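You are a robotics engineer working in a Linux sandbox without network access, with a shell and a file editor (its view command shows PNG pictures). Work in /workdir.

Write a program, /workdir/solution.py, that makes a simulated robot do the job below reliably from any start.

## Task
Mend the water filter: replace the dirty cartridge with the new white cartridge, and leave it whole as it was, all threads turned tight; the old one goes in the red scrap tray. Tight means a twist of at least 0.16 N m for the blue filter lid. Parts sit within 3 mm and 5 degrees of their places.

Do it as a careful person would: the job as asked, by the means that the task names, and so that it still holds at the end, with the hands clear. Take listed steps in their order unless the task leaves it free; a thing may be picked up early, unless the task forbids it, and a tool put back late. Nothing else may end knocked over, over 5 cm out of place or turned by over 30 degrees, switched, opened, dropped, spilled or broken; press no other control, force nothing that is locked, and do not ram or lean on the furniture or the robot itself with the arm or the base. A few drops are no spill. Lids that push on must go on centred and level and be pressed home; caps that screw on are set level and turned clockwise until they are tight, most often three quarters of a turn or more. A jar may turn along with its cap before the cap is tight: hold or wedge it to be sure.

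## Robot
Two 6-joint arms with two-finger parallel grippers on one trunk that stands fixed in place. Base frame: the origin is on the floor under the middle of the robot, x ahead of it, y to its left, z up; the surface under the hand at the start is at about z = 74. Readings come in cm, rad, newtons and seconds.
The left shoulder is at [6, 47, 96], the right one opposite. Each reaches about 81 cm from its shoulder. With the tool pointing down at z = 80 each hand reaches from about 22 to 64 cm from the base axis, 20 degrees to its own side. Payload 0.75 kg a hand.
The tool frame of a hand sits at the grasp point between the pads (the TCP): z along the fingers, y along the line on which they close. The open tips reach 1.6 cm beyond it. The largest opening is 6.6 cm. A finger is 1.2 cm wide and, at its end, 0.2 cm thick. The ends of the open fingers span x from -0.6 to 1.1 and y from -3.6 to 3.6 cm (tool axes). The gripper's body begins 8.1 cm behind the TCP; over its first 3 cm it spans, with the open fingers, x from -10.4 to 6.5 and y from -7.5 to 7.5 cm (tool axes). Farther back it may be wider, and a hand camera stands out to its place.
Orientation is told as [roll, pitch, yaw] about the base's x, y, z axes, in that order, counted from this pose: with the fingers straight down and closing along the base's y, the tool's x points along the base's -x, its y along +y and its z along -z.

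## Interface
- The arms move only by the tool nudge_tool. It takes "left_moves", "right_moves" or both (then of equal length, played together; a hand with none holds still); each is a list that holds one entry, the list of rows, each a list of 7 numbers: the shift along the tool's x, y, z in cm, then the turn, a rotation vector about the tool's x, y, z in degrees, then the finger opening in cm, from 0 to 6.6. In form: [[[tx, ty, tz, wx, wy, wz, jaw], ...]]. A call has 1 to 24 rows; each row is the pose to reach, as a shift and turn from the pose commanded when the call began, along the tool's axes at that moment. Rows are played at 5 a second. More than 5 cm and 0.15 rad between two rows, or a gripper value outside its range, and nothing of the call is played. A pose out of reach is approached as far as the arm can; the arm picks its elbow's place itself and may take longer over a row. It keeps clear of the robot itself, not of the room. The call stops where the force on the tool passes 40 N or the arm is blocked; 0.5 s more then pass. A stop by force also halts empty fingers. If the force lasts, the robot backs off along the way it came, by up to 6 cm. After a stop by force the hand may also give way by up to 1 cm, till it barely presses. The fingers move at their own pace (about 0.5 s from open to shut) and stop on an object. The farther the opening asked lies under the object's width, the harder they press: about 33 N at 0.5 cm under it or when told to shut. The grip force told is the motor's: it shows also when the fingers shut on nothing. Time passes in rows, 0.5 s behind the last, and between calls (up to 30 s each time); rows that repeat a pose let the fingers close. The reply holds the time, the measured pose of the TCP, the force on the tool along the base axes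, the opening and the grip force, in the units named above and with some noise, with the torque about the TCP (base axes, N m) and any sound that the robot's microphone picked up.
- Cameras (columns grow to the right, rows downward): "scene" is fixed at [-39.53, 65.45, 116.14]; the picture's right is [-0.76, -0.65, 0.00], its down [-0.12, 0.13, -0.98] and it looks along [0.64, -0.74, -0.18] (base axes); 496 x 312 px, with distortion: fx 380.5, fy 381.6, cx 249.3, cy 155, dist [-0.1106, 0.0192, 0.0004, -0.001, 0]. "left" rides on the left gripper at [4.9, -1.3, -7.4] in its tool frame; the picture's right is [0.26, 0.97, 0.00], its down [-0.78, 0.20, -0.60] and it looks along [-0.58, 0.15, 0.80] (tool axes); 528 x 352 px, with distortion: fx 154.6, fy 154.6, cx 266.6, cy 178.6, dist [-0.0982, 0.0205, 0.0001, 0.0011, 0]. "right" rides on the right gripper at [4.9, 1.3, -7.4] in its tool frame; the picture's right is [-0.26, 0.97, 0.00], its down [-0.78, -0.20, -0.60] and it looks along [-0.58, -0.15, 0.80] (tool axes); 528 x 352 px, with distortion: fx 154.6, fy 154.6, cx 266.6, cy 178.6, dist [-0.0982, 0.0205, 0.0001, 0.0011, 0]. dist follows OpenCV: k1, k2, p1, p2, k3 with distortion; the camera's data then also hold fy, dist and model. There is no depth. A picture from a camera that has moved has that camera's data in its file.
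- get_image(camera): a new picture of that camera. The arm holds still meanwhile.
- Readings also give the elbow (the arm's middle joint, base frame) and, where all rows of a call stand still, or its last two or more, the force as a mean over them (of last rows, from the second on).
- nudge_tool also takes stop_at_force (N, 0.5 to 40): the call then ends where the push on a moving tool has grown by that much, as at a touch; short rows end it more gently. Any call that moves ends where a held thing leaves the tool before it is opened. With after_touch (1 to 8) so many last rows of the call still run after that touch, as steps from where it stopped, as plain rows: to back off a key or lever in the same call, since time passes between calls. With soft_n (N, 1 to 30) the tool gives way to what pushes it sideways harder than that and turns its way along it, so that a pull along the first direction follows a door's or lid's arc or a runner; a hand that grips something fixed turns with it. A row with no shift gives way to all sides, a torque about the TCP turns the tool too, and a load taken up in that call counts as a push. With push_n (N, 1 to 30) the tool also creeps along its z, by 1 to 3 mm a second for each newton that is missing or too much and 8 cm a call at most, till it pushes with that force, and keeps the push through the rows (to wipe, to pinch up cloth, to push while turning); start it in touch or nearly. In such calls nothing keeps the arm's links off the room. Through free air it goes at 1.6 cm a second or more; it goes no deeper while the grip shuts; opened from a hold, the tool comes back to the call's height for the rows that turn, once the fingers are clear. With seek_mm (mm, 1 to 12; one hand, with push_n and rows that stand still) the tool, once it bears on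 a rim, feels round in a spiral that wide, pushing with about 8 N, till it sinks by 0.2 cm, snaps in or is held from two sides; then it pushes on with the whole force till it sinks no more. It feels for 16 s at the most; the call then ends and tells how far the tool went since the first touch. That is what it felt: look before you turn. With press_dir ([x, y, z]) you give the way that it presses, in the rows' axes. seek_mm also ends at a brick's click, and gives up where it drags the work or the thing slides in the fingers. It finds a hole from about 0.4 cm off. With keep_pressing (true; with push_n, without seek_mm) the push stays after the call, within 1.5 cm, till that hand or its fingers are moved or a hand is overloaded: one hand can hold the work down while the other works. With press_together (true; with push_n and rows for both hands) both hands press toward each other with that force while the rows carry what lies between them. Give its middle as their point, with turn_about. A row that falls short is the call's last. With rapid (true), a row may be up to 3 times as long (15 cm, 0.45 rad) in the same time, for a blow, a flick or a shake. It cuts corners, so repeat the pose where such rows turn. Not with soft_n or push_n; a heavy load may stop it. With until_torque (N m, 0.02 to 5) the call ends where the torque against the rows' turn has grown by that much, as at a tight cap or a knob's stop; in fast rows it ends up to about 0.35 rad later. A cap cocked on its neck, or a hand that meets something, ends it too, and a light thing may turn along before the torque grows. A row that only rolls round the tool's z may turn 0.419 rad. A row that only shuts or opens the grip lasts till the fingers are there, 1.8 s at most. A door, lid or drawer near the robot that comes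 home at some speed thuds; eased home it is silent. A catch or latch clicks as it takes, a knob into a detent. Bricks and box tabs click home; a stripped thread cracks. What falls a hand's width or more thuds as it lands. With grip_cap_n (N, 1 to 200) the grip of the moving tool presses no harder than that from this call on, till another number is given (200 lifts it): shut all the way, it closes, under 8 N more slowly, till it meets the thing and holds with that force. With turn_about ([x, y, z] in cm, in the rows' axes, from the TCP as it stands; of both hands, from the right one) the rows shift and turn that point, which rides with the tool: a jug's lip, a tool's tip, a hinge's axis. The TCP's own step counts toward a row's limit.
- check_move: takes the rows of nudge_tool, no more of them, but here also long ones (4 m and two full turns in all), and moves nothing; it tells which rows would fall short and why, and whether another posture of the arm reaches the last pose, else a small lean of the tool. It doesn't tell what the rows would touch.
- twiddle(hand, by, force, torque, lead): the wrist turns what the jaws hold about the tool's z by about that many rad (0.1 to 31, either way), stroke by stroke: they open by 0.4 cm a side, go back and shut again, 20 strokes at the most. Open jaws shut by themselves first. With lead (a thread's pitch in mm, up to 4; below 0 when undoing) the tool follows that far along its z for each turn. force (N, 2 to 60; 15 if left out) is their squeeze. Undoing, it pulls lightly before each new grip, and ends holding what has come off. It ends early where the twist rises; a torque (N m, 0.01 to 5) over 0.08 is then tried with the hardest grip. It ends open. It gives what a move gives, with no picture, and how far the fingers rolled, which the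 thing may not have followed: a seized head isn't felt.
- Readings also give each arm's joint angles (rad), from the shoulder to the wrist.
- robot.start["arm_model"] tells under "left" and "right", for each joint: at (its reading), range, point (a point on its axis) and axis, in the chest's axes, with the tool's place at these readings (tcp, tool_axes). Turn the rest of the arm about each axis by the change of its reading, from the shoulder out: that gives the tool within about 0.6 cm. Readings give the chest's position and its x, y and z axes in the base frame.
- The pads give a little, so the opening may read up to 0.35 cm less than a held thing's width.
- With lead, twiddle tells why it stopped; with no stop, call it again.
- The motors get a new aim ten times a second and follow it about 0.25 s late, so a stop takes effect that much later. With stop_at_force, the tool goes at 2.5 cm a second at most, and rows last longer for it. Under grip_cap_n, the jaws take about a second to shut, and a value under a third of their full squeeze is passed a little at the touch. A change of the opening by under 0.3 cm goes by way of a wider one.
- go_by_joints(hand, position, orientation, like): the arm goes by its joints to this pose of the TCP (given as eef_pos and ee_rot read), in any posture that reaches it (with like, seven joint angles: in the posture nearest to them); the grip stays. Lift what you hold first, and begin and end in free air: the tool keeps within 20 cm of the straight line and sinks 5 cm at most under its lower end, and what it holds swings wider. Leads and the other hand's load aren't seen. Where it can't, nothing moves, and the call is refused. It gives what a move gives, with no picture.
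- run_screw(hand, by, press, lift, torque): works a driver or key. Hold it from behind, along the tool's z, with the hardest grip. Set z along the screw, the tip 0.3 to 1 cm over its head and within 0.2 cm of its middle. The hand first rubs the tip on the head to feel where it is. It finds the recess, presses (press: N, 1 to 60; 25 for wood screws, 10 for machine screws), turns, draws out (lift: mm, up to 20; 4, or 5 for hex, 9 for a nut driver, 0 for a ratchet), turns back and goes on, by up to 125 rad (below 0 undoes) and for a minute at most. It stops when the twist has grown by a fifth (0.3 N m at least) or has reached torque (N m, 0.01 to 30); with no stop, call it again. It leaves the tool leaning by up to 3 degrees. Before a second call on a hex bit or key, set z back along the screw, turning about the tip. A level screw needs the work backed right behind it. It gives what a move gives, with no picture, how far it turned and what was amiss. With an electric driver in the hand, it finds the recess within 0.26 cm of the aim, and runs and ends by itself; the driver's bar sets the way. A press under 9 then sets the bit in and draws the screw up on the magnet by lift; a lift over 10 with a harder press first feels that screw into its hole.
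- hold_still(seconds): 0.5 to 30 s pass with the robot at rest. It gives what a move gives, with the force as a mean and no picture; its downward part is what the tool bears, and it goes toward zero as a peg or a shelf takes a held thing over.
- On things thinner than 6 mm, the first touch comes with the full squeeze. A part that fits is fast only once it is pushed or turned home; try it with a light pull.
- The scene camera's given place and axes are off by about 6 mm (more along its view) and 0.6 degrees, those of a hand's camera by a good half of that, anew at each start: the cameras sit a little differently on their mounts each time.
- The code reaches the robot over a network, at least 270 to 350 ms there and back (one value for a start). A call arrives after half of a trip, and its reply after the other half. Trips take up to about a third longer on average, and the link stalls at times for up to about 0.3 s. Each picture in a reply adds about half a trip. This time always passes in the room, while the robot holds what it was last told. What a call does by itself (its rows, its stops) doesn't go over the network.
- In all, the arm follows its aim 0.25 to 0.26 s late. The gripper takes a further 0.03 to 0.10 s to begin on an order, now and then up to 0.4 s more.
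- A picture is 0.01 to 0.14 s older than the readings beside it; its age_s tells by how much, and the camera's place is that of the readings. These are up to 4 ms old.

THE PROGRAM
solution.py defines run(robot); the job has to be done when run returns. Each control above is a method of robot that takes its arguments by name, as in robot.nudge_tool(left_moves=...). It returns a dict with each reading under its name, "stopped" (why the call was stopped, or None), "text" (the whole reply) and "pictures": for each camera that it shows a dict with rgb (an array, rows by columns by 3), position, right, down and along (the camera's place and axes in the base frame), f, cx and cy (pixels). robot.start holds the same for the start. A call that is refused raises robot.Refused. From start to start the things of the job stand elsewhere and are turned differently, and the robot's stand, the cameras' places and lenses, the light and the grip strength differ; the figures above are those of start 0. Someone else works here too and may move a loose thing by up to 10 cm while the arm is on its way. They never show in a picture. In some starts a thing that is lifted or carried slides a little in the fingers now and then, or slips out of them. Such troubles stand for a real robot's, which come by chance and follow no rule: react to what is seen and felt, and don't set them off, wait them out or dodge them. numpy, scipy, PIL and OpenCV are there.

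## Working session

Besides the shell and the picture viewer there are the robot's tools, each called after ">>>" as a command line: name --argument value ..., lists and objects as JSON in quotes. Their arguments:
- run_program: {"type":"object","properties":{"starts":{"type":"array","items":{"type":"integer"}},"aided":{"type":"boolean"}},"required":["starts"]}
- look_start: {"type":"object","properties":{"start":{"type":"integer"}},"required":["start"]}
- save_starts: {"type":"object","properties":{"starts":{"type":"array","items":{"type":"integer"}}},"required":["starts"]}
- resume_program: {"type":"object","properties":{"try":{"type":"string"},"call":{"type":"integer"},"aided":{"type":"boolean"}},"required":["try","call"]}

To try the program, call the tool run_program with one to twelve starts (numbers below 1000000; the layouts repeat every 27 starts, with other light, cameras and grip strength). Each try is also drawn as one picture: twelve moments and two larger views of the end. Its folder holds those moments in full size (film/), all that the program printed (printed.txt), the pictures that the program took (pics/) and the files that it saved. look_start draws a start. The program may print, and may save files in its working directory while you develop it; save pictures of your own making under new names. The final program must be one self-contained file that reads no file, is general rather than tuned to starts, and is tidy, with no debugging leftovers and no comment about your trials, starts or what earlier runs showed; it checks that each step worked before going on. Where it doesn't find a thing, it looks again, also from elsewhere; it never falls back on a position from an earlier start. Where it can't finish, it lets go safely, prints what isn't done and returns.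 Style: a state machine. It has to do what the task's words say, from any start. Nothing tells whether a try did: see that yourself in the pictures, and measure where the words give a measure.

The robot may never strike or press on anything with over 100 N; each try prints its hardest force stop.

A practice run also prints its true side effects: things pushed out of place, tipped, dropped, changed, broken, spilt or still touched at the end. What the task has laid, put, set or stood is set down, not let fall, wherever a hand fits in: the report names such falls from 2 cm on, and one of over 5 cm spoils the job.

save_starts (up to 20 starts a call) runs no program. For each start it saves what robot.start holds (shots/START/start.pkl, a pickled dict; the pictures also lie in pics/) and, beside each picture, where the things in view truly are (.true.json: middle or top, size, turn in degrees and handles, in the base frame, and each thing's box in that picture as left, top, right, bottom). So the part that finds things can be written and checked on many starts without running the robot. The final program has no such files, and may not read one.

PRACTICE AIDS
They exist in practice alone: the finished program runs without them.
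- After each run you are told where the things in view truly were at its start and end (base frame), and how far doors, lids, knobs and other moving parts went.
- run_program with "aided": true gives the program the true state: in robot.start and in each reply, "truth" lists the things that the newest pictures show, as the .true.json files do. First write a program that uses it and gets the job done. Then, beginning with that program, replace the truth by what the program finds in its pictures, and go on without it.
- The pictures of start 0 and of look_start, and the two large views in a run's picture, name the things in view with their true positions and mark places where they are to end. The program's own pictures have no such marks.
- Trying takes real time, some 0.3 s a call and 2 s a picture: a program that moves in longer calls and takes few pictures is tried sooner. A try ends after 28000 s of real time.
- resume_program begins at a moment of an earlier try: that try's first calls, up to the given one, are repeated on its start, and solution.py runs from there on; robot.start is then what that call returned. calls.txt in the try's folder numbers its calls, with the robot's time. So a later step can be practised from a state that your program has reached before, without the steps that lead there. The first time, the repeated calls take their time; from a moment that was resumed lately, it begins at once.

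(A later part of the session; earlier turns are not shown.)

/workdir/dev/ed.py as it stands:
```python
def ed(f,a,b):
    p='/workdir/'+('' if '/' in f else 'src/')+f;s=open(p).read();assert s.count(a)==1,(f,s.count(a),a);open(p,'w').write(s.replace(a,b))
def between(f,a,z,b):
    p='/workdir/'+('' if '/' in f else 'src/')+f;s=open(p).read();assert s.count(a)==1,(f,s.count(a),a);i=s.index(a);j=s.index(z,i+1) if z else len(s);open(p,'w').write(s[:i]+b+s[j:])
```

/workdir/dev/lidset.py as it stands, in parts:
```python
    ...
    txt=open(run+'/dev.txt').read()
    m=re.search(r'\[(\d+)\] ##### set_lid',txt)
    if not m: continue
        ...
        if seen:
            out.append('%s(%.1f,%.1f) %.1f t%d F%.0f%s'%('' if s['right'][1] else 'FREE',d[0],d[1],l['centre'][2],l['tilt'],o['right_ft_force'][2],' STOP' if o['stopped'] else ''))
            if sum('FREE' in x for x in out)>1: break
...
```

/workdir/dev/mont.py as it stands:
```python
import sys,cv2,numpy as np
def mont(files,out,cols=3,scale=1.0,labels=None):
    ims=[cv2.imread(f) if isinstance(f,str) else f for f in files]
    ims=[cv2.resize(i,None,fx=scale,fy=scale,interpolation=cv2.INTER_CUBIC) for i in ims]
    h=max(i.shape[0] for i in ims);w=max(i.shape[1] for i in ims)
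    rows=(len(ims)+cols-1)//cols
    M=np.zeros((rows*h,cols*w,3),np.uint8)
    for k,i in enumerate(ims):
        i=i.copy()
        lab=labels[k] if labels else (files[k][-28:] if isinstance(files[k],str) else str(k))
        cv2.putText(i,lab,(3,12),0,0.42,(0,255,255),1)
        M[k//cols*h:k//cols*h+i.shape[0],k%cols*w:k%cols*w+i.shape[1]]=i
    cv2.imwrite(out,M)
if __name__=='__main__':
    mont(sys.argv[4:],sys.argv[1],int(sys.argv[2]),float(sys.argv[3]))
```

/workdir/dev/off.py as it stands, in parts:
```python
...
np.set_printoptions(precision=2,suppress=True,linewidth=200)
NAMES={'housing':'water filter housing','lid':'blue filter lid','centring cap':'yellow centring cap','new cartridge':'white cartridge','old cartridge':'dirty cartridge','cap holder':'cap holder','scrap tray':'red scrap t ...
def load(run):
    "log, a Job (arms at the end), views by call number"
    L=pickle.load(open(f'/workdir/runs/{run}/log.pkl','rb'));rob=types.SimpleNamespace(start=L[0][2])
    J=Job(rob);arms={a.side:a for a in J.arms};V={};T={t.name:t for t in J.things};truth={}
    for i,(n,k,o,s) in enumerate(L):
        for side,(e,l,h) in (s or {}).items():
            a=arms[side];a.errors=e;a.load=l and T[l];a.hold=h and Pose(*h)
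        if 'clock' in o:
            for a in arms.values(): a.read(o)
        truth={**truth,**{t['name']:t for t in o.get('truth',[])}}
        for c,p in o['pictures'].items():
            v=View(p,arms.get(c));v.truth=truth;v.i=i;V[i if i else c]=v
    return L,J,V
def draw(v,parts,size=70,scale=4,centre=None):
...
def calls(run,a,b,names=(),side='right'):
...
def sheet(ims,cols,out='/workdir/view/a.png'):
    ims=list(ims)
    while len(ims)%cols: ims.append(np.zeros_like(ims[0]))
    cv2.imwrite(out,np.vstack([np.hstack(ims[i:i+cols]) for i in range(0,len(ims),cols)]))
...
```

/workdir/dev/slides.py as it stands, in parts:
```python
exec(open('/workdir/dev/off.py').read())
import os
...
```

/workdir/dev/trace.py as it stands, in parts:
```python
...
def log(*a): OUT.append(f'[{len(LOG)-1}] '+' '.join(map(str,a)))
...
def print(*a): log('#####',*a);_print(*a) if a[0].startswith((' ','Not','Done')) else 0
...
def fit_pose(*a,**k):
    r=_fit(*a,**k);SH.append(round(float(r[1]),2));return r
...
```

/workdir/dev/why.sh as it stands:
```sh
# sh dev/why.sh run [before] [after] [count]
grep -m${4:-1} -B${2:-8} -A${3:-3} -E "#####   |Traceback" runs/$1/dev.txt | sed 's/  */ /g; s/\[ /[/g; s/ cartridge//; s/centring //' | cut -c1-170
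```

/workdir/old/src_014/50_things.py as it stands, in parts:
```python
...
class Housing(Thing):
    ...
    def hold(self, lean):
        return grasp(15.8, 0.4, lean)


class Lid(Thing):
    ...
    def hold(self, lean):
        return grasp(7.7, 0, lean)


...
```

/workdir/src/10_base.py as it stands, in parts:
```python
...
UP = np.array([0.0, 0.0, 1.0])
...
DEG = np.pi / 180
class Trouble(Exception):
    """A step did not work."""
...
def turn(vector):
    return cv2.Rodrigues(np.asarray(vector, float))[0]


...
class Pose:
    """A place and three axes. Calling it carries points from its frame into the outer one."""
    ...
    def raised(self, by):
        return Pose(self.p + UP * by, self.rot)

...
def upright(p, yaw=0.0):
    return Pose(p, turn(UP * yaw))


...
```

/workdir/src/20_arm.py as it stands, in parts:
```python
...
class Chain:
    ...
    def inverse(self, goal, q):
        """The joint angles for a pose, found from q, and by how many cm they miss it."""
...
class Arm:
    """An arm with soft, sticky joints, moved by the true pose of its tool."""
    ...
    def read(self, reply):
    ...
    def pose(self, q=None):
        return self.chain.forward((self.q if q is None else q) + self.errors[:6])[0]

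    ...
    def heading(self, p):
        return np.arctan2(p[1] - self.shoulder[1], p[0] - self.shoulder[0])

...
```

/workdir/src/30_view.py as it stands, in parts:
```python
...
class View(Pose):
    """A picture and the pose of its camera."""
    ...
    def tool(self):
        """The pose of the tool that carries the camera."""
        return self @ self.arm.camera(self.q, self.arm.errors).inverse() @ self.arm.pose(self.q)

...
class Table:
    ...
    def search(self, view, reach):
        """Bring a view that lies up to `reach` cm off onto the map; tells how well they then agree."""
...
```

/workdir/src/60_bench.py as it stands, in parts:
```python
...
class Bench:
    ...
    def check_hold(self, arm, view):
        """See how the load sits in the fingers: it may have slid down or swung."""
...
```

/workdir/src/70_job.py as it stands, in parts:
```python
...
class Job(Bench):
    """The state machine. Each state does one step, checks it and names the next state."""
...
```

```bash
cd /workdir && python3 dev/slides.py runs/022* | cut -c1-170; for r in runs/022*; do grep "roll" $r/dev.txt | tail -2 | head -1 | sed 's/  */ /g' | cut -c1-150; done
```

```text
022_start55 grip 33
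022_start56 grip 24
  [96] lid slid at first [-0.    0.   -1.27] tilt 2 move [-0.22 -0.12  1.68] []
022_start57 grip 33
022_start58 grip 33
022_start59 grip 25
022_start60 grip 27
022_start61 grip 26
022_start62 grip 24
  [168] old cartridge slid [ 0.08 -0.06 -2.45] tilt 1->1 t+4s move [-0.02  0.29  0.84] Fz-6.3 j3.69
022_start63 grip 33
022_start64 grip 27
022_start65 grip 26
022_start66 grip 33
[362] roll 3 r [ 45.94 -12.32 93.37] y-70 l1.3 Fz13 Tz0.61 j1.12 lid[46.2, -12.9, 89.7] y-69.0 t0 hou[46.2, -12.9, 80.5] y-120.0 t0
[416] roll 3 r [ 46.78 -13.56 93.25] y-64 l0.9 Fz13 Tz0.60 j1.12 lid[47.2, -13.5, 89.7] y-62.0 t0 hou[47.2, -13.5, 80.5] y-120.0 t0
[324] roll 3 r [ 31.8 -19.55 93.25] y-68 l1.0 Fz17 Tz0.58 j1.10 lid[31.3, -19.2, 89.7] y-66.0 t0 hou[31.3, -19.2, 80.5] y-99.0 t0
[375] roll 5 r [ 50.06 -18.4 93.29] y14 l2.2 Fz11 Tz0.70 j1.10 lid[50.2, -18.8, 89.7] y-163.0 t0 hou[50.2, -18.8, 80.5] y-110.0 t0
[387] roll 3 r [ 46.7 -19.25 93.38] y-121 l0.4 Fz15 Tz0.37 j1.10 lid[47.2, -18.8, 89.7] y-120.0 t0 hou[47.2, -18.8, 80.5] y-99.0 t0
[396] roll 5 r [ 37.06 -12.11 93.28] y-20 l1.0 Fz13 Tz0.38 j1.11 lid[37.2, -12.2, 89.7] y-19.0 t0 hou[37.2, -12.3, 80.5] y-67.0 t0
[417] roll 5 r [ 47.27 -12.4 93.36] y64 l1.6 Fz9 Tz0.49 j1.09 lid[47.6, -12.5, 89.7] y-115.0 t0 hou[47.6, -12.5, 80.5] y-93.0 t0
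[389] roll 3 r [ 40.04 -18.53 93.35] y-63 l1.0 Fz16 Tz0.53 j1.12 lid[39.4, -18.0, 89.7] y-62.0 t0 hou[39.3, -18.0, 80.5] y-113.0 t0
[357] roll 3 r [ 37.07 -18.89 93.31] y-48 l1.4 Fz10 Tz0.37 j1.12 lid[37.9, -18.7, 89.7] y-47.0 t0 hou[37.9, -18.7, 80.5] y-73.0 t0
[390] roll 3 r [ 48.05 -14.5 93.41] y-32 l1.6 Fz16 Tz0.53 j1.13 lid[48.2, -14.3, 89.7] y-30.0 t0 hou[48.2, -14.3, 80.5] y-88.0 t0
[344] roll 3 r [ 43.02 -10. 93.34] y-38 l2.9 Fz18 Tz0.54 j1.16 lid[42.9, -9.6, 89.7] y-36.0 t0 hou[42.9, -9.6, 80.5] y-81.0 t0
[352] roll 3 r [ 48.95 -15.49 93.38] y-23 l1.7 Fz13 Tz0.57 j1.11 lid[48.2, -15.6, 89.7] y-21.0 t0 hou[48.2, -15.6, 80.5] y-83.0 t0
```

```bash
cd /workdir && cat > dev/lidland.py <<'E'
exec(open('/workdir/dev/off.py').read())
import os,re
for run in sys.argv[1:]:
    txt=open(run+'/dev.txt').read()
    m=re.search(r'\[(\d+)\] ##### set_lid',txt)
    if not m: continue
    L=pickle.load(open(f'{run}/log.pkl','rb'));out=[];tr={};seen=False;A=Arm(types.SimpleNamespace(start=L[0][2]),'right')
    for i in range(int(m.group(1)),len(L)):
        n,k,o,s=L[i];tr.update({t['name']:t for t in o.get('truth',[])})
        if 'clock' not in o:
            if seen: out.append('LOOK')
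            continue
        A.errors=s['right'][0];A.read(o)
        l,h=tr['blue filter lid'],tr['water filter housing'];d=np.subtract(l['centre'],h['centre']);R=turn(UP*A.heading(h['centre']));d=d@R
        if s['right'][1]=='lid' and np.hypot(*d[:2])<1.5 and l['centre'][2]<92.3: seen=True
        if seen:
            out.append('(%.1f,%.1f)%.1f t%d F%.0f'%(d[0],d[1],l['centre'][2]-90.6,l['tilt'],o['right_ft_force'][2]))
            if l['centre'][2]<90.85: break
    print(os.path.basename(run)[-2:],i,'|'.join(out[-8:]))
E
python3 dev/lidland.py runs/022*; python3 - <<'E'
exec(open('/workdir/dev/off.py').read())
calls('022_start61',343,349,['lid'])
E
```

```text
55 287 (0.2,-0.1)0.8 t3 F-4|(0.4,-0.1)0.9 t4 F3|(0.3,-0.1)0.8 t3 F3|(0.2,-0.1)0.4 t3 F2|(0.3,-0.1)0.4 t3 F6|(0.4,0.0)0.3 t2 F9|(0.4,-0.2)0.3 t1 F7|(0.4,-0.2)0.2 t1 F12
56 310 (0.0,-0.1)0.3 t2 F-1|(-0.1,-0.1)0.3 t2 F-3|(0.1,-0.1)0.6 t3 F-4|(0.4,0.0)0.8 t4 F0|(0.1,0.0)0.6 t4 F3|(0.0,0.0)0.4 t3 F3|(0.1,0.0)0.3 t1 F7|(0.5,0.1)0.1 t4 F10
57 261 (0.2,0.1)1.2 t2 F3|LOOK|(0.1,-0.1)0.7 t3 F-1|(0.1,-0.0)0.7 t3 F-1|(0.2,-0.1)0.4 t4 F10|(0.3,-0.0)0.3 t2 F10|(0.5,-0.2)0.2 t0 F9
58 303 (0.2,-0.1)0.9 t1 F4|LOOK|(0.1,-0.1)0.5 t1 F0|(0.1,-0.1)0.5 t1 F1|(0.3,-0.1)0.7 t1 F-4|(0.3,-0.1)0.4 t1 F3|(0.3,-0.1)0.2 t1 F4
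59 313 (0.0,-0.1)1.0 t0 F3|LOOK|(0.0,0.0)0.4 t0 F4|(0.1,0.2)0.4 t0 F-2|(0.2,0.1)0.4 t1 F-4|(0.1,0.1)0.1 t2 F2
60 327 (0.1,-0.0)1.1 t1 F3|LOOK|(0.2,-0.1)0.8 t1 F4|(0.3,-0.2)0.3 t1 F5|(0.5,-0.1)0.2 t0 F11
61 324 LOOK|(-0.2,0.1)0.6 t1 F2|(0.0,0.2)0.6 t2 F3|(-0.1,0.2)0.5 t1 F-0|(-0.1,-0.0)0.5 t1 F-2|(-0.1,-0.0)0.8 t1 F-3|(0.0,0.0)0.6 t1 F2|(0.0,0.0)0.2 t0 F3
62 314 (0.1,0.1)1.1 t1 F3|LOOK|(0.1,0.2)0.4 t1 F3|(0.0,0.0)0.4 t1 F-4|(0.1,0.0)0.5 t1 F-4|(0.1,0.0)0.3 t2 F5|(0.3,0.1)0.2 t1 F7
63 286 (0.2,-0.2)1.3 t0 F3|LOOK|(0.3,0.0)0.8 t1 F3|(0.2,0.1)0.3 t1 F5|(0.5,0.1)0.2 t0 F11
64 310 (0.1,-0.1)0.4 t1 F1|(0.1,-0.1)0.4 t1 F-1|(0.1,0.0)0.4 t1 F-1|(0.1,0.0)0.5 t1 F-4|(0.1,-0.1)0.5 t1 F-4|(0.2,-0.1)0.4 t1 F2|(0.1,0.0)0.3 t1 F6|(0.3,0.0)0.2 t0 F6
65 268 (0.1,-0.1)1.0 t1 F3|LOOK|(0.1,-0.0)0.5 t1 F2|(0.2,0.1)0.3 t1 F6|(0.4,0.2)0.2 t1 F6
66 275 (-0.0,-0.4)0.9 t1 F2|LOOK|(0.0,-0.1)0.4 t1 F2|(-0.1,-0.1)0.1 t1 F-0
343 get_i None {'camera': 'right'} None [ 47.4  -12.77  98.24] y-153 l0.1 FNone T-0.01 j6.61 [([48.0, -12.7, 90.6], -152.0, 0)]
344 nudge 576.4 {} (24, array([ -0.21,   0.24,   3.48,   0.01,  -0.18, 147.96,   2.9 ])) [ 47.45 -13.08  96.03] y61 l1.3 F[9.6, 6.2, 9.7] T0.05 j2.91 [([48.0, -12.7, 90.6], -178.0, 0)]
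345 nudge 578.3 {} (5, array([ 0.04,  0.02,  0.77, -0.11,  0.04, 31.45,  2.9 ])) [ 47.4  -12.93  95.96] y29 l2.1 F[6.6, 5.3, 12.2] T0.04 j2.91 [([48.0, -12.7, 90.5], 149.0, 0)]
346 nudge 579.8 {} (3, array([ 0.03, -0.06,  1.74,  0.37,  1.94, -0.4 ,  2.9 ])) [ 47.4  -12.92  95.94] y29 l1.8 F[-10.2, -9.0, 11.5] T0.05 j2.88 [([48.0, -12.7, 90.5], 149.0, 0)]
347 nudge 581.2 {} (3, array([ 0.19, -0.1 ,  2.07,  0.47,  1.97, -0.37,  2.9 ])) [ 47.47 -12.9   95.91] y29 l1.8 F[-2.7, -3.5, 32.1] T0.00 j2.91 [([48.0, -12.7, 90.5], 149.0, 0)]
348 nudge 583.1 {} (3, array([ 0.17, -0.06,  1.82,  0.39,  1.76, -0.09,  2.9 ])) [ 47.42 -12.93  95.97] y29 l1.7 F[1.7, 2.4, 7.5] T0.01 j2.91 [([48.0, -12.7, 90.5], 149.0, 0)]
349 nudge 584.6 {} (3, array([0., 0., 0., 0., 0., 0., 3.])) [ 47.42 -12.92  96.  ] y29 l1.9 F[-3.2, -2.2, -0.8] T-0.02 j3.02 [([48.0, -12.7, 90.5], 149.0, 0)]
```

```bash
cd /workdir && ls runs | tr '\n' ' '; python3 dev/slides.py runs/015* runs/016* runs/019* 2>&1 | grep -v "grip [0-9]*$" | sed 's/  */ /g' | cut -c1-130; du -sh runs; df -h . | tail -1
```

```text
003_start0 004_start11 004_start3 004_start7 005_start11 006_start11 007_start11 008_start11 009_start11 010_start11 011_start11 012_start11 013_start11 013_start14 013_start3 014_start28 014_start29 014_start31 014_start32 014_start33 014_start34 014_start35 014_start36 015_start34 015_start36 015_start37 015_start38 015_start39 015_start40 015_start41 015_start42 015_start43 015_start44 016_start34 016_start36 016_start40 016_start41 016_start42 016_start44 016_start45 016_start46 016_start47 016_start48 016_start49 016_start50 017_start47 018_start47 019_start34 019_start41 019_start47 019_start48 019_start51 019_start52 019_start53 019_start54 020_start47 021_start47 022_start55 022_start56 022_start57 022_start58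 022_start59 022_start60 022_start61 022_start62 022_start63 022_start64 022_start65 022_start66  [111] lid slid [ 0.36 0.46 -0.63] tilt 0->1 t+14s move [ -6.94 -11.82 -0.27] Fz1.0 j1.1
 [291] lid slid [ 0.21 -0.22 -0.64] tilt 1->3 t+13s move [ 4.74 -6.53 -1.75] Fz3.4 j1.1
 [90] lid slid [ 1.35 0.6 -0.73] tilt 0->1 t+13s move [15.1 -4.33 0.25] Fz-5.3 j1.12
 [170] new cartridge slid at first [ 0.09 0. -1.55] tilt 1 move [0.05 0.08 2.15] []
 [290] lid slid [-0.82 -0.58 -2.75] tilt 1->1 t+3s move [0.25 0.3 1.35] Fz-2.1 j0.0
 [302] lid slid [-25.16 63.96 -88.68] tilt 0->127 t+6s move [-0.06 -0.06 17.18] Fz2.1 j0.0
 MOVED lid [302-303] [11.3 54.5 8.9]->[48. 68.3 3. ] y-148.0
 MOVED lid [303-304] [48. 68.3 3. ]->[61.1 76.5 3. ] y-148.0
 MOVED lid [304-306] [61.1 76.5 3. ]->[63.8 78.2 3. ] y-148.0
 [212] centring cap slid [ 0.04 0.23 -16.98] tilt 2->0 t+4s move [ 0.17 -0.11 14.37] Fz-4.0 j0.0
 [251] lid slid [-0.13 0.09 -1.39] tilt 0->3 t+4s move [-0.2 -0.09 17.5 ] Fz-4.1 j1.1
 [254] lid slid [ -8.44 15.71 -17.42] tilt 2->86 t+10s move [-3.08 12.68 -1.09] Fz3.1 j0.0
 MOVED lid [254-255] [26.9 12. 77.6]->[40.6 22.4 77.1] y-115.0
 [115] centring cap slid [-0. -0.16 -0.43] tilt 0->1 t+6s move [-13.36 15.88 0.43] Fz-3.2 j1.23
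 [120] lid slid at first [ 0.07 0.03 -0.58] tilt 2 move [-0.19 -0.03 1.69] []
 [121] lid slid [ 0. -0.03 -0.83] tilt 2->1 t+3s move [0.21 0.03 0.93] Fz-5.3 j5.75
 [331] lid slid [-0.1 -0.03 -0.57] tilt 0->1 t+36s move [-3.58 8.28 1.26] Fz-5.3 j5.7
 [113] lid slid [-0.02 0.06 -1.57] tilt 0->2 t+4s move [-0.09 0.04 1.87] Fz-4.5 j5.7
 [102] lid slid at first [ 0.1 0.11 -0.28] tilt 3 move [-0.12 -0.03 1.59] []
 MOVED lid [258-259] [ 50.2 -15.4 90.7]->[43.1 -1.7 77.4] y150.0
 MOVED lid [259-260] [43.1 -1.7 77.4]->[40.4 0.8 77. ] y150.0
 MOVED lid [304-305] [ 48.1 -14.5 90.7]->[ 46.9 -17.4 91.5] y-129.0
 [170] old cartridge slid at first [ 0.32 0.21 -1.75] tilt 0 move [-0.16 -0.15 1.75] []
 [182] old cartridge slid at first [ 0.07 -0.08 -1.02] tilt 0 move [-0.19 0.02 1.14] []
 [131] lid slid [-0.2 -0.18 -2.36] tilt 0->16 t+9s move [-11.62 6.64 0.45] Fz-0.4 j5.83
 [182] old cartridge slid at first [-0.02 -0.16 -1.28] tilt 1 move [0.03 0.06 2.38] []
3.7G	runs
/dev/vda        252G  5.2G   77G   7% /
```

```bash
cd /workdir && ls runs/015_start42 runs/015_start36; grep -l "slipped" runs/*/printed.txt; grep -h "slipped" runs/*/printed.txt; grep -h "TEXT" runs/01[4-9]*/dev.txt runs/02*/dev.txt | sed 's/^\[[0-9]*\] //; s/[0-9.]\+/N/g' | cut -c1-170 | sort | uniq -c | sort -rn | head -20
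```

```text
runs/015_start36:
calls.txt
dev.txt
film
film.png
log.pkl
pics
printed.txt
solution.py

runs/015_start42:
calls.txt
dev.txt
film
film.png
log.pkl
pics
printed.txt
solution.py
runs/014_start36/printed.txt
runs/015_start41/printed.txt
runs/015_start42/printed.txt
  the old cartridge slipped out of the hand
  the lid slipped out of the hand
  the lid slipped out of the hand
  the centring cap slipped out of the hand
  the lid slipped out of the hand
    226 TEXT ['head pan, tilt: [-N, N]']
     62 TEXT ['head pan, tilt: [-N, N]', 'stops so far: N, the hardest at N N']
     30 TEXT ['stopped in row N (right hand): the torque grew by the amount asked; the commanded pose is now the measured one']
      4 TEXT ['stopped in row N (right hand): the force on the tool passed its limit at N N (the readings are from after the stop); the commanded pose is now the measured one']
      2 TEXT ['stopped in row N (right hand): the arm was blocked; the commanded pose is now the measured one']
      1 TEXT ['the right tool went since the first touch: [N, N, -N]', 'stopped in row N (right hand): it sank and bears again, or is held from two sides; the commanded pose is n
      1 TEXT ['heard: thud, thud, thud']
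      1 TEXT ['heard: thud, thud, thud', 'stopped in row N (right hand): the held thing left the tool; the commanded pose is now the measured one']
      1 TEXT ['heard: thud, thud']
      1 TEXT ['heard: thud']
      1 TEXT ['heard: thud', 'stopped in row N (right hand): the held thing left the tool; the commanded pose is now the measured one']
      1 TEXT ['head pan, tilt: [-N, N]', 'stops so far: N, the hardest at N N', 'stopped in row N (right hand): the torque grew by the amount asked; the commanded pose is now the
      1 TEXT ['head pan, tilt: [-N, N]', 'stops so far: N, the hardest at N N', 'stopped in row N (right hand): the force on the tool passed its limit at N N (the readings are fr
```

```bash
cd /workdir && sh dev/why.sh 014_start36 4 8 1; python3 - <<'E' | cut -c1-230
exec(open('/workdir/dev/off.py').read())
import re
for run,name in (('014_start36','old cartridge'),('015_start42','centring cap')):
    m=re.search(r'\[(\d+)\] #####   the '+name+' slipped',open(f'runs/{run}/dev.txt').read());i=int(m.group(1))
    calls(run,i-3,i,[name])
E
```

```text
[142] seize n2 r [36.46 -19.23 88.93] y42 l27.6 Fz4 Tz-0.05 j3.78 hold [-0.17 -0.07 11.43] old[37.7, -19.0, 83.7] y-70.0 t0
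[148] find scrap tray [42.92 -37.07 74. ] y90 t0.0 | err [-1.08 -0.07 -0. ] y-90.0 t0 [0.72, 0.72]
[151] check_hold old [43.55 -36.84 75.61] y36 t1.1 | err [-0.99 0.06 0.71] y-73.0 t1 hold [-0.69 -0.04 12.55] l29.1 [0.58, 0.55, 0.51, 0.61, 0.43, 0.59]
[155] lower n2 gap 0.77 r [42.58 -37.48 87.56] y35 l29.8 Fz10 Tz0.11 j3.74 old[44.1, -37.2, 80.5] y-73.0 t1
[155] ##### the old does not go home
[156] ##### scrap_old
[159] ##### the old slipped out of the hand
[160] TEXT ['heard: thud, thud, thud']
[161] ##### scrap_old
[164] find old NOT FOUND [0.26, 0.27, 0.27]
[167] find old NOT FOUND [0.29, 0.23, 0.22]
[169] find old NOT FOUND [0.25, 0.29, 0.33]
[171] find old NOT FOUND [0.32, 0.29, 0.34]
156 nudge 278.8 {} (14, array([ -7.69,  -0.9 , -13.01,   1.15,  -2.11,   0.36,   0.  ])) [ 42.45 -37.65 100.29] y35 l28.6 F[0.5, 0.6, -5.7] T-0.01 j3.71 [([43.7, -37.5, 93.1], -71.0, 1)]
157 nudge 280.7 {} (5, array([11.21, -7.  , -5.25, 10.04,  1.59, 16.91,  0.  ])) [ 37.   -49.99 100.35] y15 l29.4 F[6.9, -2.1, -0.3] T-0.06 j3.67 [([38.3, -50.0, 92.7], -90.0, 1)]
158 get_i None {'camera': 'right'} None [ 37.   -49.99 100.35] y15 l29.4 FNone T-0.06 j3.67 [([38.3, -50.1, 92.8], -90.0, 1)]
159 nudge 283.6 {} (7, array([-1.1 , 20.29,  0.06, -2.55, -0.63,  0.62,  0.  ])) [ 32.14 -31.52  99.82] y14 l29.1 F[0.0, 0.1, 3.3] T-0.02 j0.00 [([33.0, -30.9, 80.2], -90.0, 3)]
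209 nudge 350.0 {} (3, array([0., 0., 0., 0., 0., 0., 0.])) [35.01  2.02 78.48] y100 l7.0 F[3.6, 4.4, -0.6] T0.01 j1.27 [([34.9, 1.9, 76.7], -21.0, 2)]
210 nudge 352.0 {} (5, array([-0.47, -0.07, -3.12,  0.24, -0.09,  0.33,  0.  ])) [35.01  1.97 81.02] y100 l6.8 F[1.9, 5.2, -4.6] T-0.01 j1.27 [([34.8, 1.9, 79.2], -21.0, 2)]
211 get_i None {'camera': 'right'} None [35.01  1.97 81.02] y100 l6.8 FNone T-0.01 j1.27 [([34.9, 1.9, 79.3], -21.0, 2)]
212 nudge 354.4 {} (5, array([ -1.43,   0.36, -13.22,  -1.09,   1.33,  -0.17,   0.  ])) [35.17  1.86 95.4 ] y100 l6.2 F[-4.8, -5.4, -4.0] T-0.02 j0.00 [([35.0, 2.0, 76.6], -68.0, 0)]
```

```bash
cd /workdir && for r in runs/022* runs/019*; do echo -n "${r: -2}: "; sed -n '/##### set_lid/,/##### tighten/p' $r/dev.txt | grep -E "check_hold|seize.*lid" | python3 -c "
import sys,re
for l in sys.stdin:
    if 'seize' in l: print('S l%s'%re.search(r' l([\d.]+)',l).group(1),end=' | ')
    else: print('true',re.search(r' t(\d+) hold',l).group(1),'est',re.search(r' t([\d.]+) \|',l).group(1),'l'+re.search(r' l([\d.]+)',l).group(1),end=' | ')
print()"; done
```

```text
55: S l14.4 | true 0 est 1.6 l15.7 | true 2 est 0.1 l16.2 | true 3 est 1.4 l15.6 | true 1 est 1.5 l16.9 | 
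56: S l13.9 | true 0 est 0.8 l15.1 | true 1 est 1.1 l16.5 | true 2 est 0.7 l15.9 | true 1 est 1.8 l17.2 | true 2 est 2.2 l15.8 | true 2 est 4.9 l20.7 | true 3 est 0.6 l19.7 | 
57: S l14.5 | true 0 est 2.1 l16.1 | true 5 est 1.6 l15.9 | true 3 est 1.4 l14.7 | true 2 est 1.0 l15.7 | 
58: S l14.3 | true 1 est 1.6 l15.4 | true 1 est 1.5 l14.0 | true 0 est 0.4 l13.5 | true 1 est 0.4 l13.3 | 
59: S l14.3 | true 0 est 0.5 l14.6 | true 1 est 0.6 l14.7 | true 1 est 0.3 l14.7 | true 0 est 0.6 l14.8 | 
60: S l14.2 | true 1 est 1.2 l14.8 | true 2 est 0.8 l15.3 | true 1 est 0.8 l14.8 | true 1 est 0.6 l15.2 | 
61: S l14.2 | true 0 est 0.9 l14.9 | true 1 est 0.1 l14.9 | true 1 est 0.3 l15.3 | true 1 est 0.4 l15.5 | 
62: S l14.4 | true 0 est 1.6 l15.6 | true 2 est 1.2 l17.8 | true 4 est 3.2 l15.2 | true 1 est 0.7 l15.6 | 
63: S l14.3 | true 0 est 0.4 l14.8 | true 1 est 0.6 l15.3 | true 1 est 0.8 l14.8 | true 0 est 0.7 l15.4 | 
64: S l14.0 | true 0 est 0.9 l14.4 | true 1 est 0.1 l15.0 | true 1 est 0.4 l14.4 | true 1 est 0.8 l15.1 | 
65: S l14.2 | true 0 est 0.4 l14.7 | true 0 est 1.2 l15.4 | true 1 est 0.6 l15.0 | true 1 est 0.7 l15.5 | 
66: S l14.4 | true 0 est 0.9 l15.1 | true 1 est 0.2 l15.2 | true 1 est 0.4 l15.2 | true 1 est 0.5 l15.3 | 
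34: S l14.5 | true 0 est 1.5 l15.5 | true 1 est 1.3 l16.7 | true 2 est 1.2 l16.0 | true 1 est 1.0 l15.0 | true 0 est 0.2 l15.2 | 
41: S l14.4 | true 0 est 1.3 l15.1 | true 1 est 3.3 l18.2 | true 4 est 2.8 l15.3 | true 1 est 2.5 l13.4 | true 2 est 0.5 l13.3 | 
47: S l14.2 | true 1 est 1.1 l14.9 | true 1 est 0.6 l15.6 | true 1 est 0.7 l15.7 | true 1 est 1.3 l16.8 | true 3 est 5.7 l11.6 | 
48: S l14.0 | true 0 est 1.0 l14.7 | true 1 est 0.4 l15.0 | true 1 est 0.8 l14.6 | true 0 est 0.6 l13.8 | true 0 est 0.4 l14.4 | true 0 est 0.4 l14.5 | 
51: S l14.4 | true 0 est 0.4 l14.5 | true 0 est 0.4 l14.7 | true 1 est 0.6 l14.6 | true 1 est 0.9 l15.1 | true 0 est 0.8 l16.0 | 
52: S l14.5 | true 0 est 1.8 l15.8 | true 1 est 1.8 l17.4 | true 3 est 1.8 l15.6 | true 1 est 0.8 l14.7 | true 0 est 1.0 l15.3 | 
53: S l14.3 | true 1 est 1.0 l15.0 | true 1 est 0.8 l15.6 | true 1 est 0.8 l15.1 | true 0 est 0.4 l14.4 | true 0 est 0.6 l15.1 | 
54: S l14.0 | true 1 est 1.1 l14.8 | true 1 est 1.9 l16.6 | true 0 est 0.5 l16.2 | true 1 est 0.5 l16.5 | true 2 est 2.3 l19.1 | 
```

```bash
cd /workdir && cat > dev/holdset.py <<'E'
"collect in-hand views with truth -> dev/holds.pkl"
exec(open('/workdir/dev/off.py').read())
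import os
out=[]
for run in sys.argv[1:]:
    L=pickle.load(open(f'{run}/log.pkl','rb'));A={s:Arm(types.SimpleNamespace(start=L[0][2]),s) for s in('right','left')}
    st=dict(L[0][2]);st['pictures']={k:{**p,'rgb':p['rgb'][:9,:9]} for k,p in st['pictures'].items()}
    tr={};cur={};last=None
    for i,(n,k,o,s) in enumerate(L):
        if s:
            for side in A:
                e,l,h=s[side]
                if l and side not in cur and l!='housing':
                    cur[side]=dict(run=os.path.basename(run),start=st,side=side,name=l,errors=e,hold=h,reply=last,truth=tr.get(NAMES[l]),views=[]);out.append(cur[side])
                if not l: cur.pop(side,None)
        tr.update({t['name']:t for t in o.get('truth',[])})
        if 'clock' in o: last={k:v for k,v in o.items() if k not in('pictures','truth')}
        if n=='get_image' and k['camera'] in cur:
            c=cur[k['camera']];c['views'].append((i,o['pictures'][k['camera']],last,tr.get(NAMES[c['name']])))
out=[c for c in out if c['views'] and c['truth']]
pickle.dump(out,open('/workdir/dev/holds.pkl','wb'));print(len(out),sum(len(c['views']) for c in out))
E
cat > dev/holdeval.py <<'E'
exec(open('/workdir/dev/off.py').read())
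from multiprocessing import Pool
cv2.setNumThreads(1)
H=[c for c in pickle.load(open('/workdir/dev/holds.pkl','rb')) if sys.argv[1] in c['name']]
def one(c):
    J=Job(types.SimpleNamespace(start=c['start']));A=getattr(J,c['side']);A.errors=c['errors'];A.read(c['reply'])
    t=A.load={t.name:t for t in J.things}[c['name']];A.hold=Pose(*c['hold']);mid=UP*(.3 if t is J.cap else t.height/2)
    off=(A.pose()@A.hold.inverse())(mid)-c['truth']['centre'];R=[];z0=A.pose().p[2]-c['truth']['centre'][2]
    for i,pic,reply,tr in c['views']:
        A.read(reply);v=View(pic,A)
        try: J.check_hold(A,v)
        except Trouble: R.append((c['run'],i,9,9,9,9,0,0,0));continue
        P=v.tool()@A.hold.inverse();e=(P(mid)-off-tr['centre'])@turn(UP*v.tool().yaw)
        R.append((c['run'],i,*e,P.tilt/DEG-tr['tilt'],(Pose(*c['hold']).tilt-A.hold.tilt)/DEG,tr['tilt'],A.pose().p[2]-tr['centre'][2]-z0))
    return R
t0=time.time();R=sum(Pool(2).map(one,H),[]);X=np.array([r[2:] for r in R]);ok=X[:,0]<8
print(len(X),'fail',(~ok).sum(),'x y z dtilt dlean: mean',X[ok,:5].mean(0),'sd',X[ok,:5].std(0),'%.0fs'%(time.time()-t0))
for r in [r for r in R if abs(r[2])>.45 or abs(r[4])>.35 or abs(r[5])>2.6][:int((sys.argv+[12])[2])]: print(r[:2],np.array(r[2:]))
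E
python3 dev/holdset.py runs/016* runs/019* runs/022*; export OMP_NUM_THREADS=1 OPENBLAS_NUM_THREADS=1; for n in lid cap old new; do python3 dev/holdeval.py $n 6; done
```

```text
212 717
258 fail 0 x y z dtilt dlean: mean [-0.01  0.06  0.02  0.31  1.02] sd [0.12 0.12 0.1  1.13 1.29] 47s
('016_start41', 126) [ 0.07  0.19 -0.09  2.8   3.95  1.    1.34]
('016_start41', 313) [ 0.19  0.21  0.05 -2.61  3.77  4.   -0.04]
('019_start41', 126) [ 0.12  0.   -0.04  3.62  3.19  0.    0.02]
('019_start41', 128) [ 0.13 -0.04 -0.02  3.59  3.14  0.    0.06]
('019_start41', 130) [ 0.09  0.07 -0.09  4.15  3.63  0.   -0.02]
('019_start47', 279) [-0.44 -0.12  0.01  2.64 -2.64  3.   -0.2 ]
193 fail 0 x y z dtilt dlean: mean [ 0.05  0.08 -0.02 -0.09 -0.35] sd [0.15 0.11 0.13 0.63 0.8 ] 7s
('019_start34', 315) [ 0.   -0.05 -0.37 -0.   -1.17  1.   -0.06]
('022_start55', 230) [ 0.58  0.02 -0.05 -0.13  0.1   1.   -0.06]
('022_start55', 232) [ 0.54 -0.01 -0.06  0.27  0.12  0.    0.01]
136 fail 0 x y z dtilt dlean: mean [ 0.14  0.03  0.01 -0.17 -0.4 ] sd [0.12 0.11 0.11 0.53 0.77] 7s
('019_start48', 191) [ 0.12 -0.07  0.41  0.86 -1.73  2.    0.23]
('022_start55', 165) [ 0.53 -0.24  0.04 -1.04 -0.22  2.    0.06]
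('022_start55', 168) [ 0.57 -0.18 -0.02 -0.57  0.05  1.    0.12]
130 fail 0 x y z dtilt dlean: mean [ 0.06  0.04  0.08  0.17 -0.16] sd [0.12 0.1  0.14 0.57 0.64] 7s
('016_start40', 214) [ 0.11 -0.04  0.39  0.46 -0.87  1.    0.1 ]
('016_start50', 261) [-0.45  0.28  0.31  0.06 -0.03  1.   -0.02]
```

```bash
cd /workdir && python3 - <<'E'
exec(open('/workdir/dev/off.py').read())
H=[c for c in pickle.load(open('/workdir/dev/holds.pkl','rb')) if c['name']=='lid' and c['run'] in('022_start55','022_start57','022_start62')]
ims=[]
for c in H[1::2]+H[0::2]:
    J=Job(types.SimpleNamespace(start=c['start']));A=J.right;A.errors=c['errors'];A.load=J.lid;A.hold=Pose(*c['hold'])
    i,pic,reply,tr=c['views'][1];A.read(reply);v=View(pic,A)
    P,s=fit_pose(J.lid,[v],v.tool()@A.hold.inverse(),(.2,.1,.4,.003,.003,.003),(6,4,3,2),v.tool());print(c['run'],i,s,(P.inverse()@v.tool()).p-A.hold.p)
    ims.append(draw(v,[(P(p.points),) for p in J.lid.parts],110,2))
sheet(ims,3)
E
```

```text
022_start55 266 0.5910931174089069 [-0.01 -0.1   0.02]
022_start57 246 0.6995305164319249 [-0.03 -0.16  0.39]
022_start62 300 0.6409090909090909 [ 0.05 -0.11  0.04]
022_start55 104 0.4066390041493776 [-0.09 -0.04 -0.06]
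022_start57 95 0.588495575221239 [-0.11  0.08  0.  ]
022_start62 110 0.6043478260869565 [-0.04 -0.08 -0.12]
```

View /workdir/view/a.png

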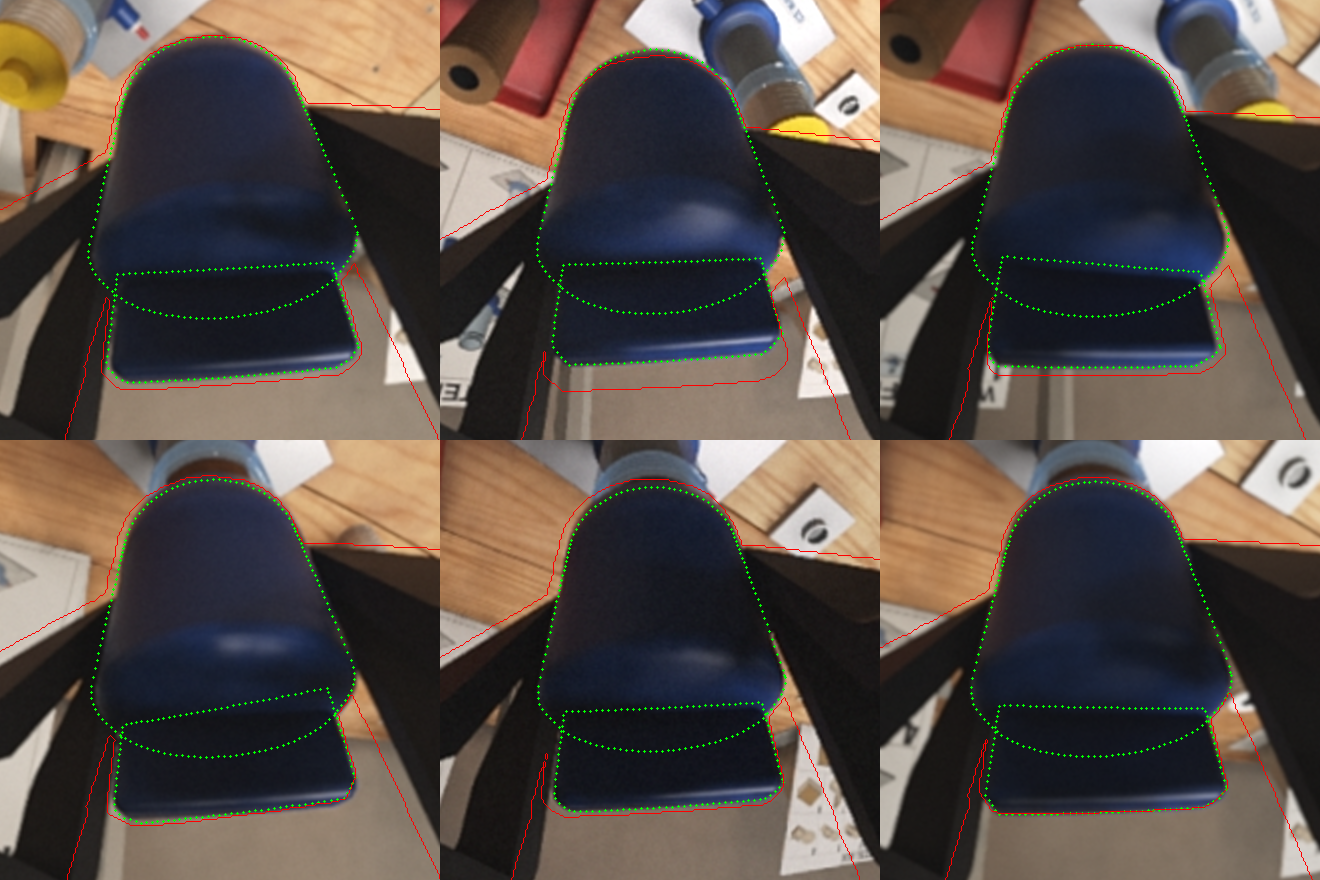

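```bash
cd /workdir && python3 - <<'E'
exec(open('dev/ed.py').read())
between('60_bench.py','    def check_hold','    def line_up','''    def check_hold(self, arm, view):
        """See how the load sits in the fingers: it may have slid down or swung."""
        thing, tool = arm.load, view.tool()
        pivot = upright(UP * (arm.hold.p[2] - 0.8), arm.hold.yaw)
        pose, best = None, 0.3
        for swing in 0, 0.15, -0.15:
            for slide in 0, 0.6, 1.2, 1.8, 2.4, -0.6:
                if best > (0.55 if swing else 0.75):
                    break
                frame = (tool @ arm.hold.inverse() @ pivot @ Pose(UP * 0, turn([0, swing, 0]))).raised(-slide)
                spread = 0.2, 0.1, 0.4, 0.003, 0.05 if swing else 0.003, 0.05
                fit, share = fit_pose(thing, [view], frame @ pivot.inverse(), spread, (6, 4, 3, 2), frame)
                if share - 0.08 * bool(swing) > best + 0.03:
                    pose, best = fit, share - 0.08 * bool(swing)
        if pose is None:
            raise Trouble(f"the {thing.name} does not sit right in the hand")
        arm.hold = view.hold = pose.inverse() @ tool

''')
E
export OMP_NUM_THREADS=1 OPENBLAS_NUM_THREADS=1; for n in lid cap old new; do python3 dev/holdeval.py $n 8; done
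```

```text
258 fail 0 x y z dtilt dlean: mean [-0.04  0.07  0.04 -0.    0.24] sd [0.12 0.12 0.17 0.98 0.36] 39s
('016_start44', 109) [ 0.16  0.16 -0.31 -2.87  0.11  4.    0.42]
('019_start41', 133) [ -0.68   0.1    2.33 -12.3    0.05  17.     2.64]
('019_start52', 129) [-0.49 -0.03  0.08  0.26  0.24  2.    0.08]
193 fail 0 x y z dtilt dlean: mean [ 0.04  0.08 -0.02 -0.23 -0.01] sd [0.15 0.11 0.13 0.69 0.02] 5s
('016_start40', 252) [ 0.08  0.17  0.23 -2.72 -0.02  3.    0.03]
('019_start34', 315) [ 0.01 -0.05 -0.4  -0.11 -0.01  1.   -0.06]
('022_start55', 230) [ 0.58  0.02 -0.06 -0.29  0.    1.   -0.06]
('022_start55', 232) [ 0.55 -0.02 -0.07  0.48  0.    0.    0.01]
('022_start59', 262) [ 0.09  0.18  0.1  -2.88 -0.02  3.    0.04]
('022_start63', 239) [ 0.05  0.01 -0.01 -2.68 -0.02  3.   -0.06]
136 fail 0 x y z dtilt dlean: mean [ 0.14  0.03  0.01 -0.43 -0.23] sd [0.13 0.11 0.11 0.63 0.35] 6s
('019_start48', 191) [ 0.22 -0.09  0.37 -0.16 -0.65  2.    0.23]
('022_start55', 165) [ 0.53 -0.24  0.04 -1.07 -0.18  2.    0.06]
('022_start55', 168) [ 0.56 -0.18 -0.01 -0.64 -0.07  1.    0.12]
130 fail 0 x y z dtilt dlean: mean [ 0.08  0.03  0.07 -0.09  0.1 ] sd [0.12 0.1  0.13 0.43 0.19] 5s
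('016_start40', 214) [ 0.19 -0.06  0.36 -0.16 -0.05  1.    0.1 ]
('016_start50', 261) [-0.51  0.29  0.33 -0.63 -0.02  1.   -0.02]
```

```bash
cd /workdir && python3 - <<'E'
exec(open('/workdir/dev/off.py').read())
H=[c for c in pickle.load(open('/workdir/dev/holds.pkl','rb')) if c['name']=='lid' and c['run'] in('019_start41',) and any(v[0]==133 for v in c['views'])]
c=H[0]
J=Job(types.SimpleNamespace(start=c['start']));A=J.right;A.errors=c['errors'];A.load=J.lid;A.hold=Pose(*c['hold'])
f=fit_pose;R=[]
def fit_pose(*a):
    r=f(*a);R.append(r);return r
for i,pic,reply,tr in c['views']:
    A.read(reply);v=View(pic,A);del R[:];J.check_hold(A,v)
    print(i,tr['tilt'],[(round(float(s),2),round(P.tilt/DEG),round(float((P.inverse()@v.tool()).p[2]),1)) for P,s in R])
    if i==133: sheet([draw(v,[(P(p.points),) for p in J.lid.parts],110,2) for P,s in sorted(R,key=lambda r:-r[1])[:3]],3)
E
```

```text
126 0 [(0.64, 0, 2.8), (0.53, 0, 3.1), (0.34, 0, 3.4), (0.26, 0, 4.5), (0.38, 0, 5.0), (0.47, 0, 2.7)]
128 0 [(0.64, 0, 2.8), (0.52, 0, 3.2), (0.27, 0, 4.4), (0.23, 0, 4.8), (0.38, 0, 5.0), (0.64, 0, 2.8)]
130 0 [(0.72, 0, 2.8), (0.59, 0, 3.2), (0.22, 0, 4.4), (0.22, 0, 4.8), (0.33, 0, 5.0), (0.71, 0, 2.8)]
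133 17 [(0.36, 5, 3.0), (0.52, 5, 2.9), (0.47, 5, 4.0), (0.39, 5, 4.6), (0.48, 5, 5.5), (0.36, 5, 2.0), (0.26, 7, 2.9), (0.52, 6, 2.8), (0.33, 7, 4.1), (0.53, 2, 4.3), (0.32, 8, 5.1), (0.32, 8, 2.1), (0.48, 10, 2.7), (0.5, 12, 3.2), (0.46, 3, 4.2), (0.38, 16, 4.0), (0.5, 18, 4.8), (0.33, 16, 1.8)]
```

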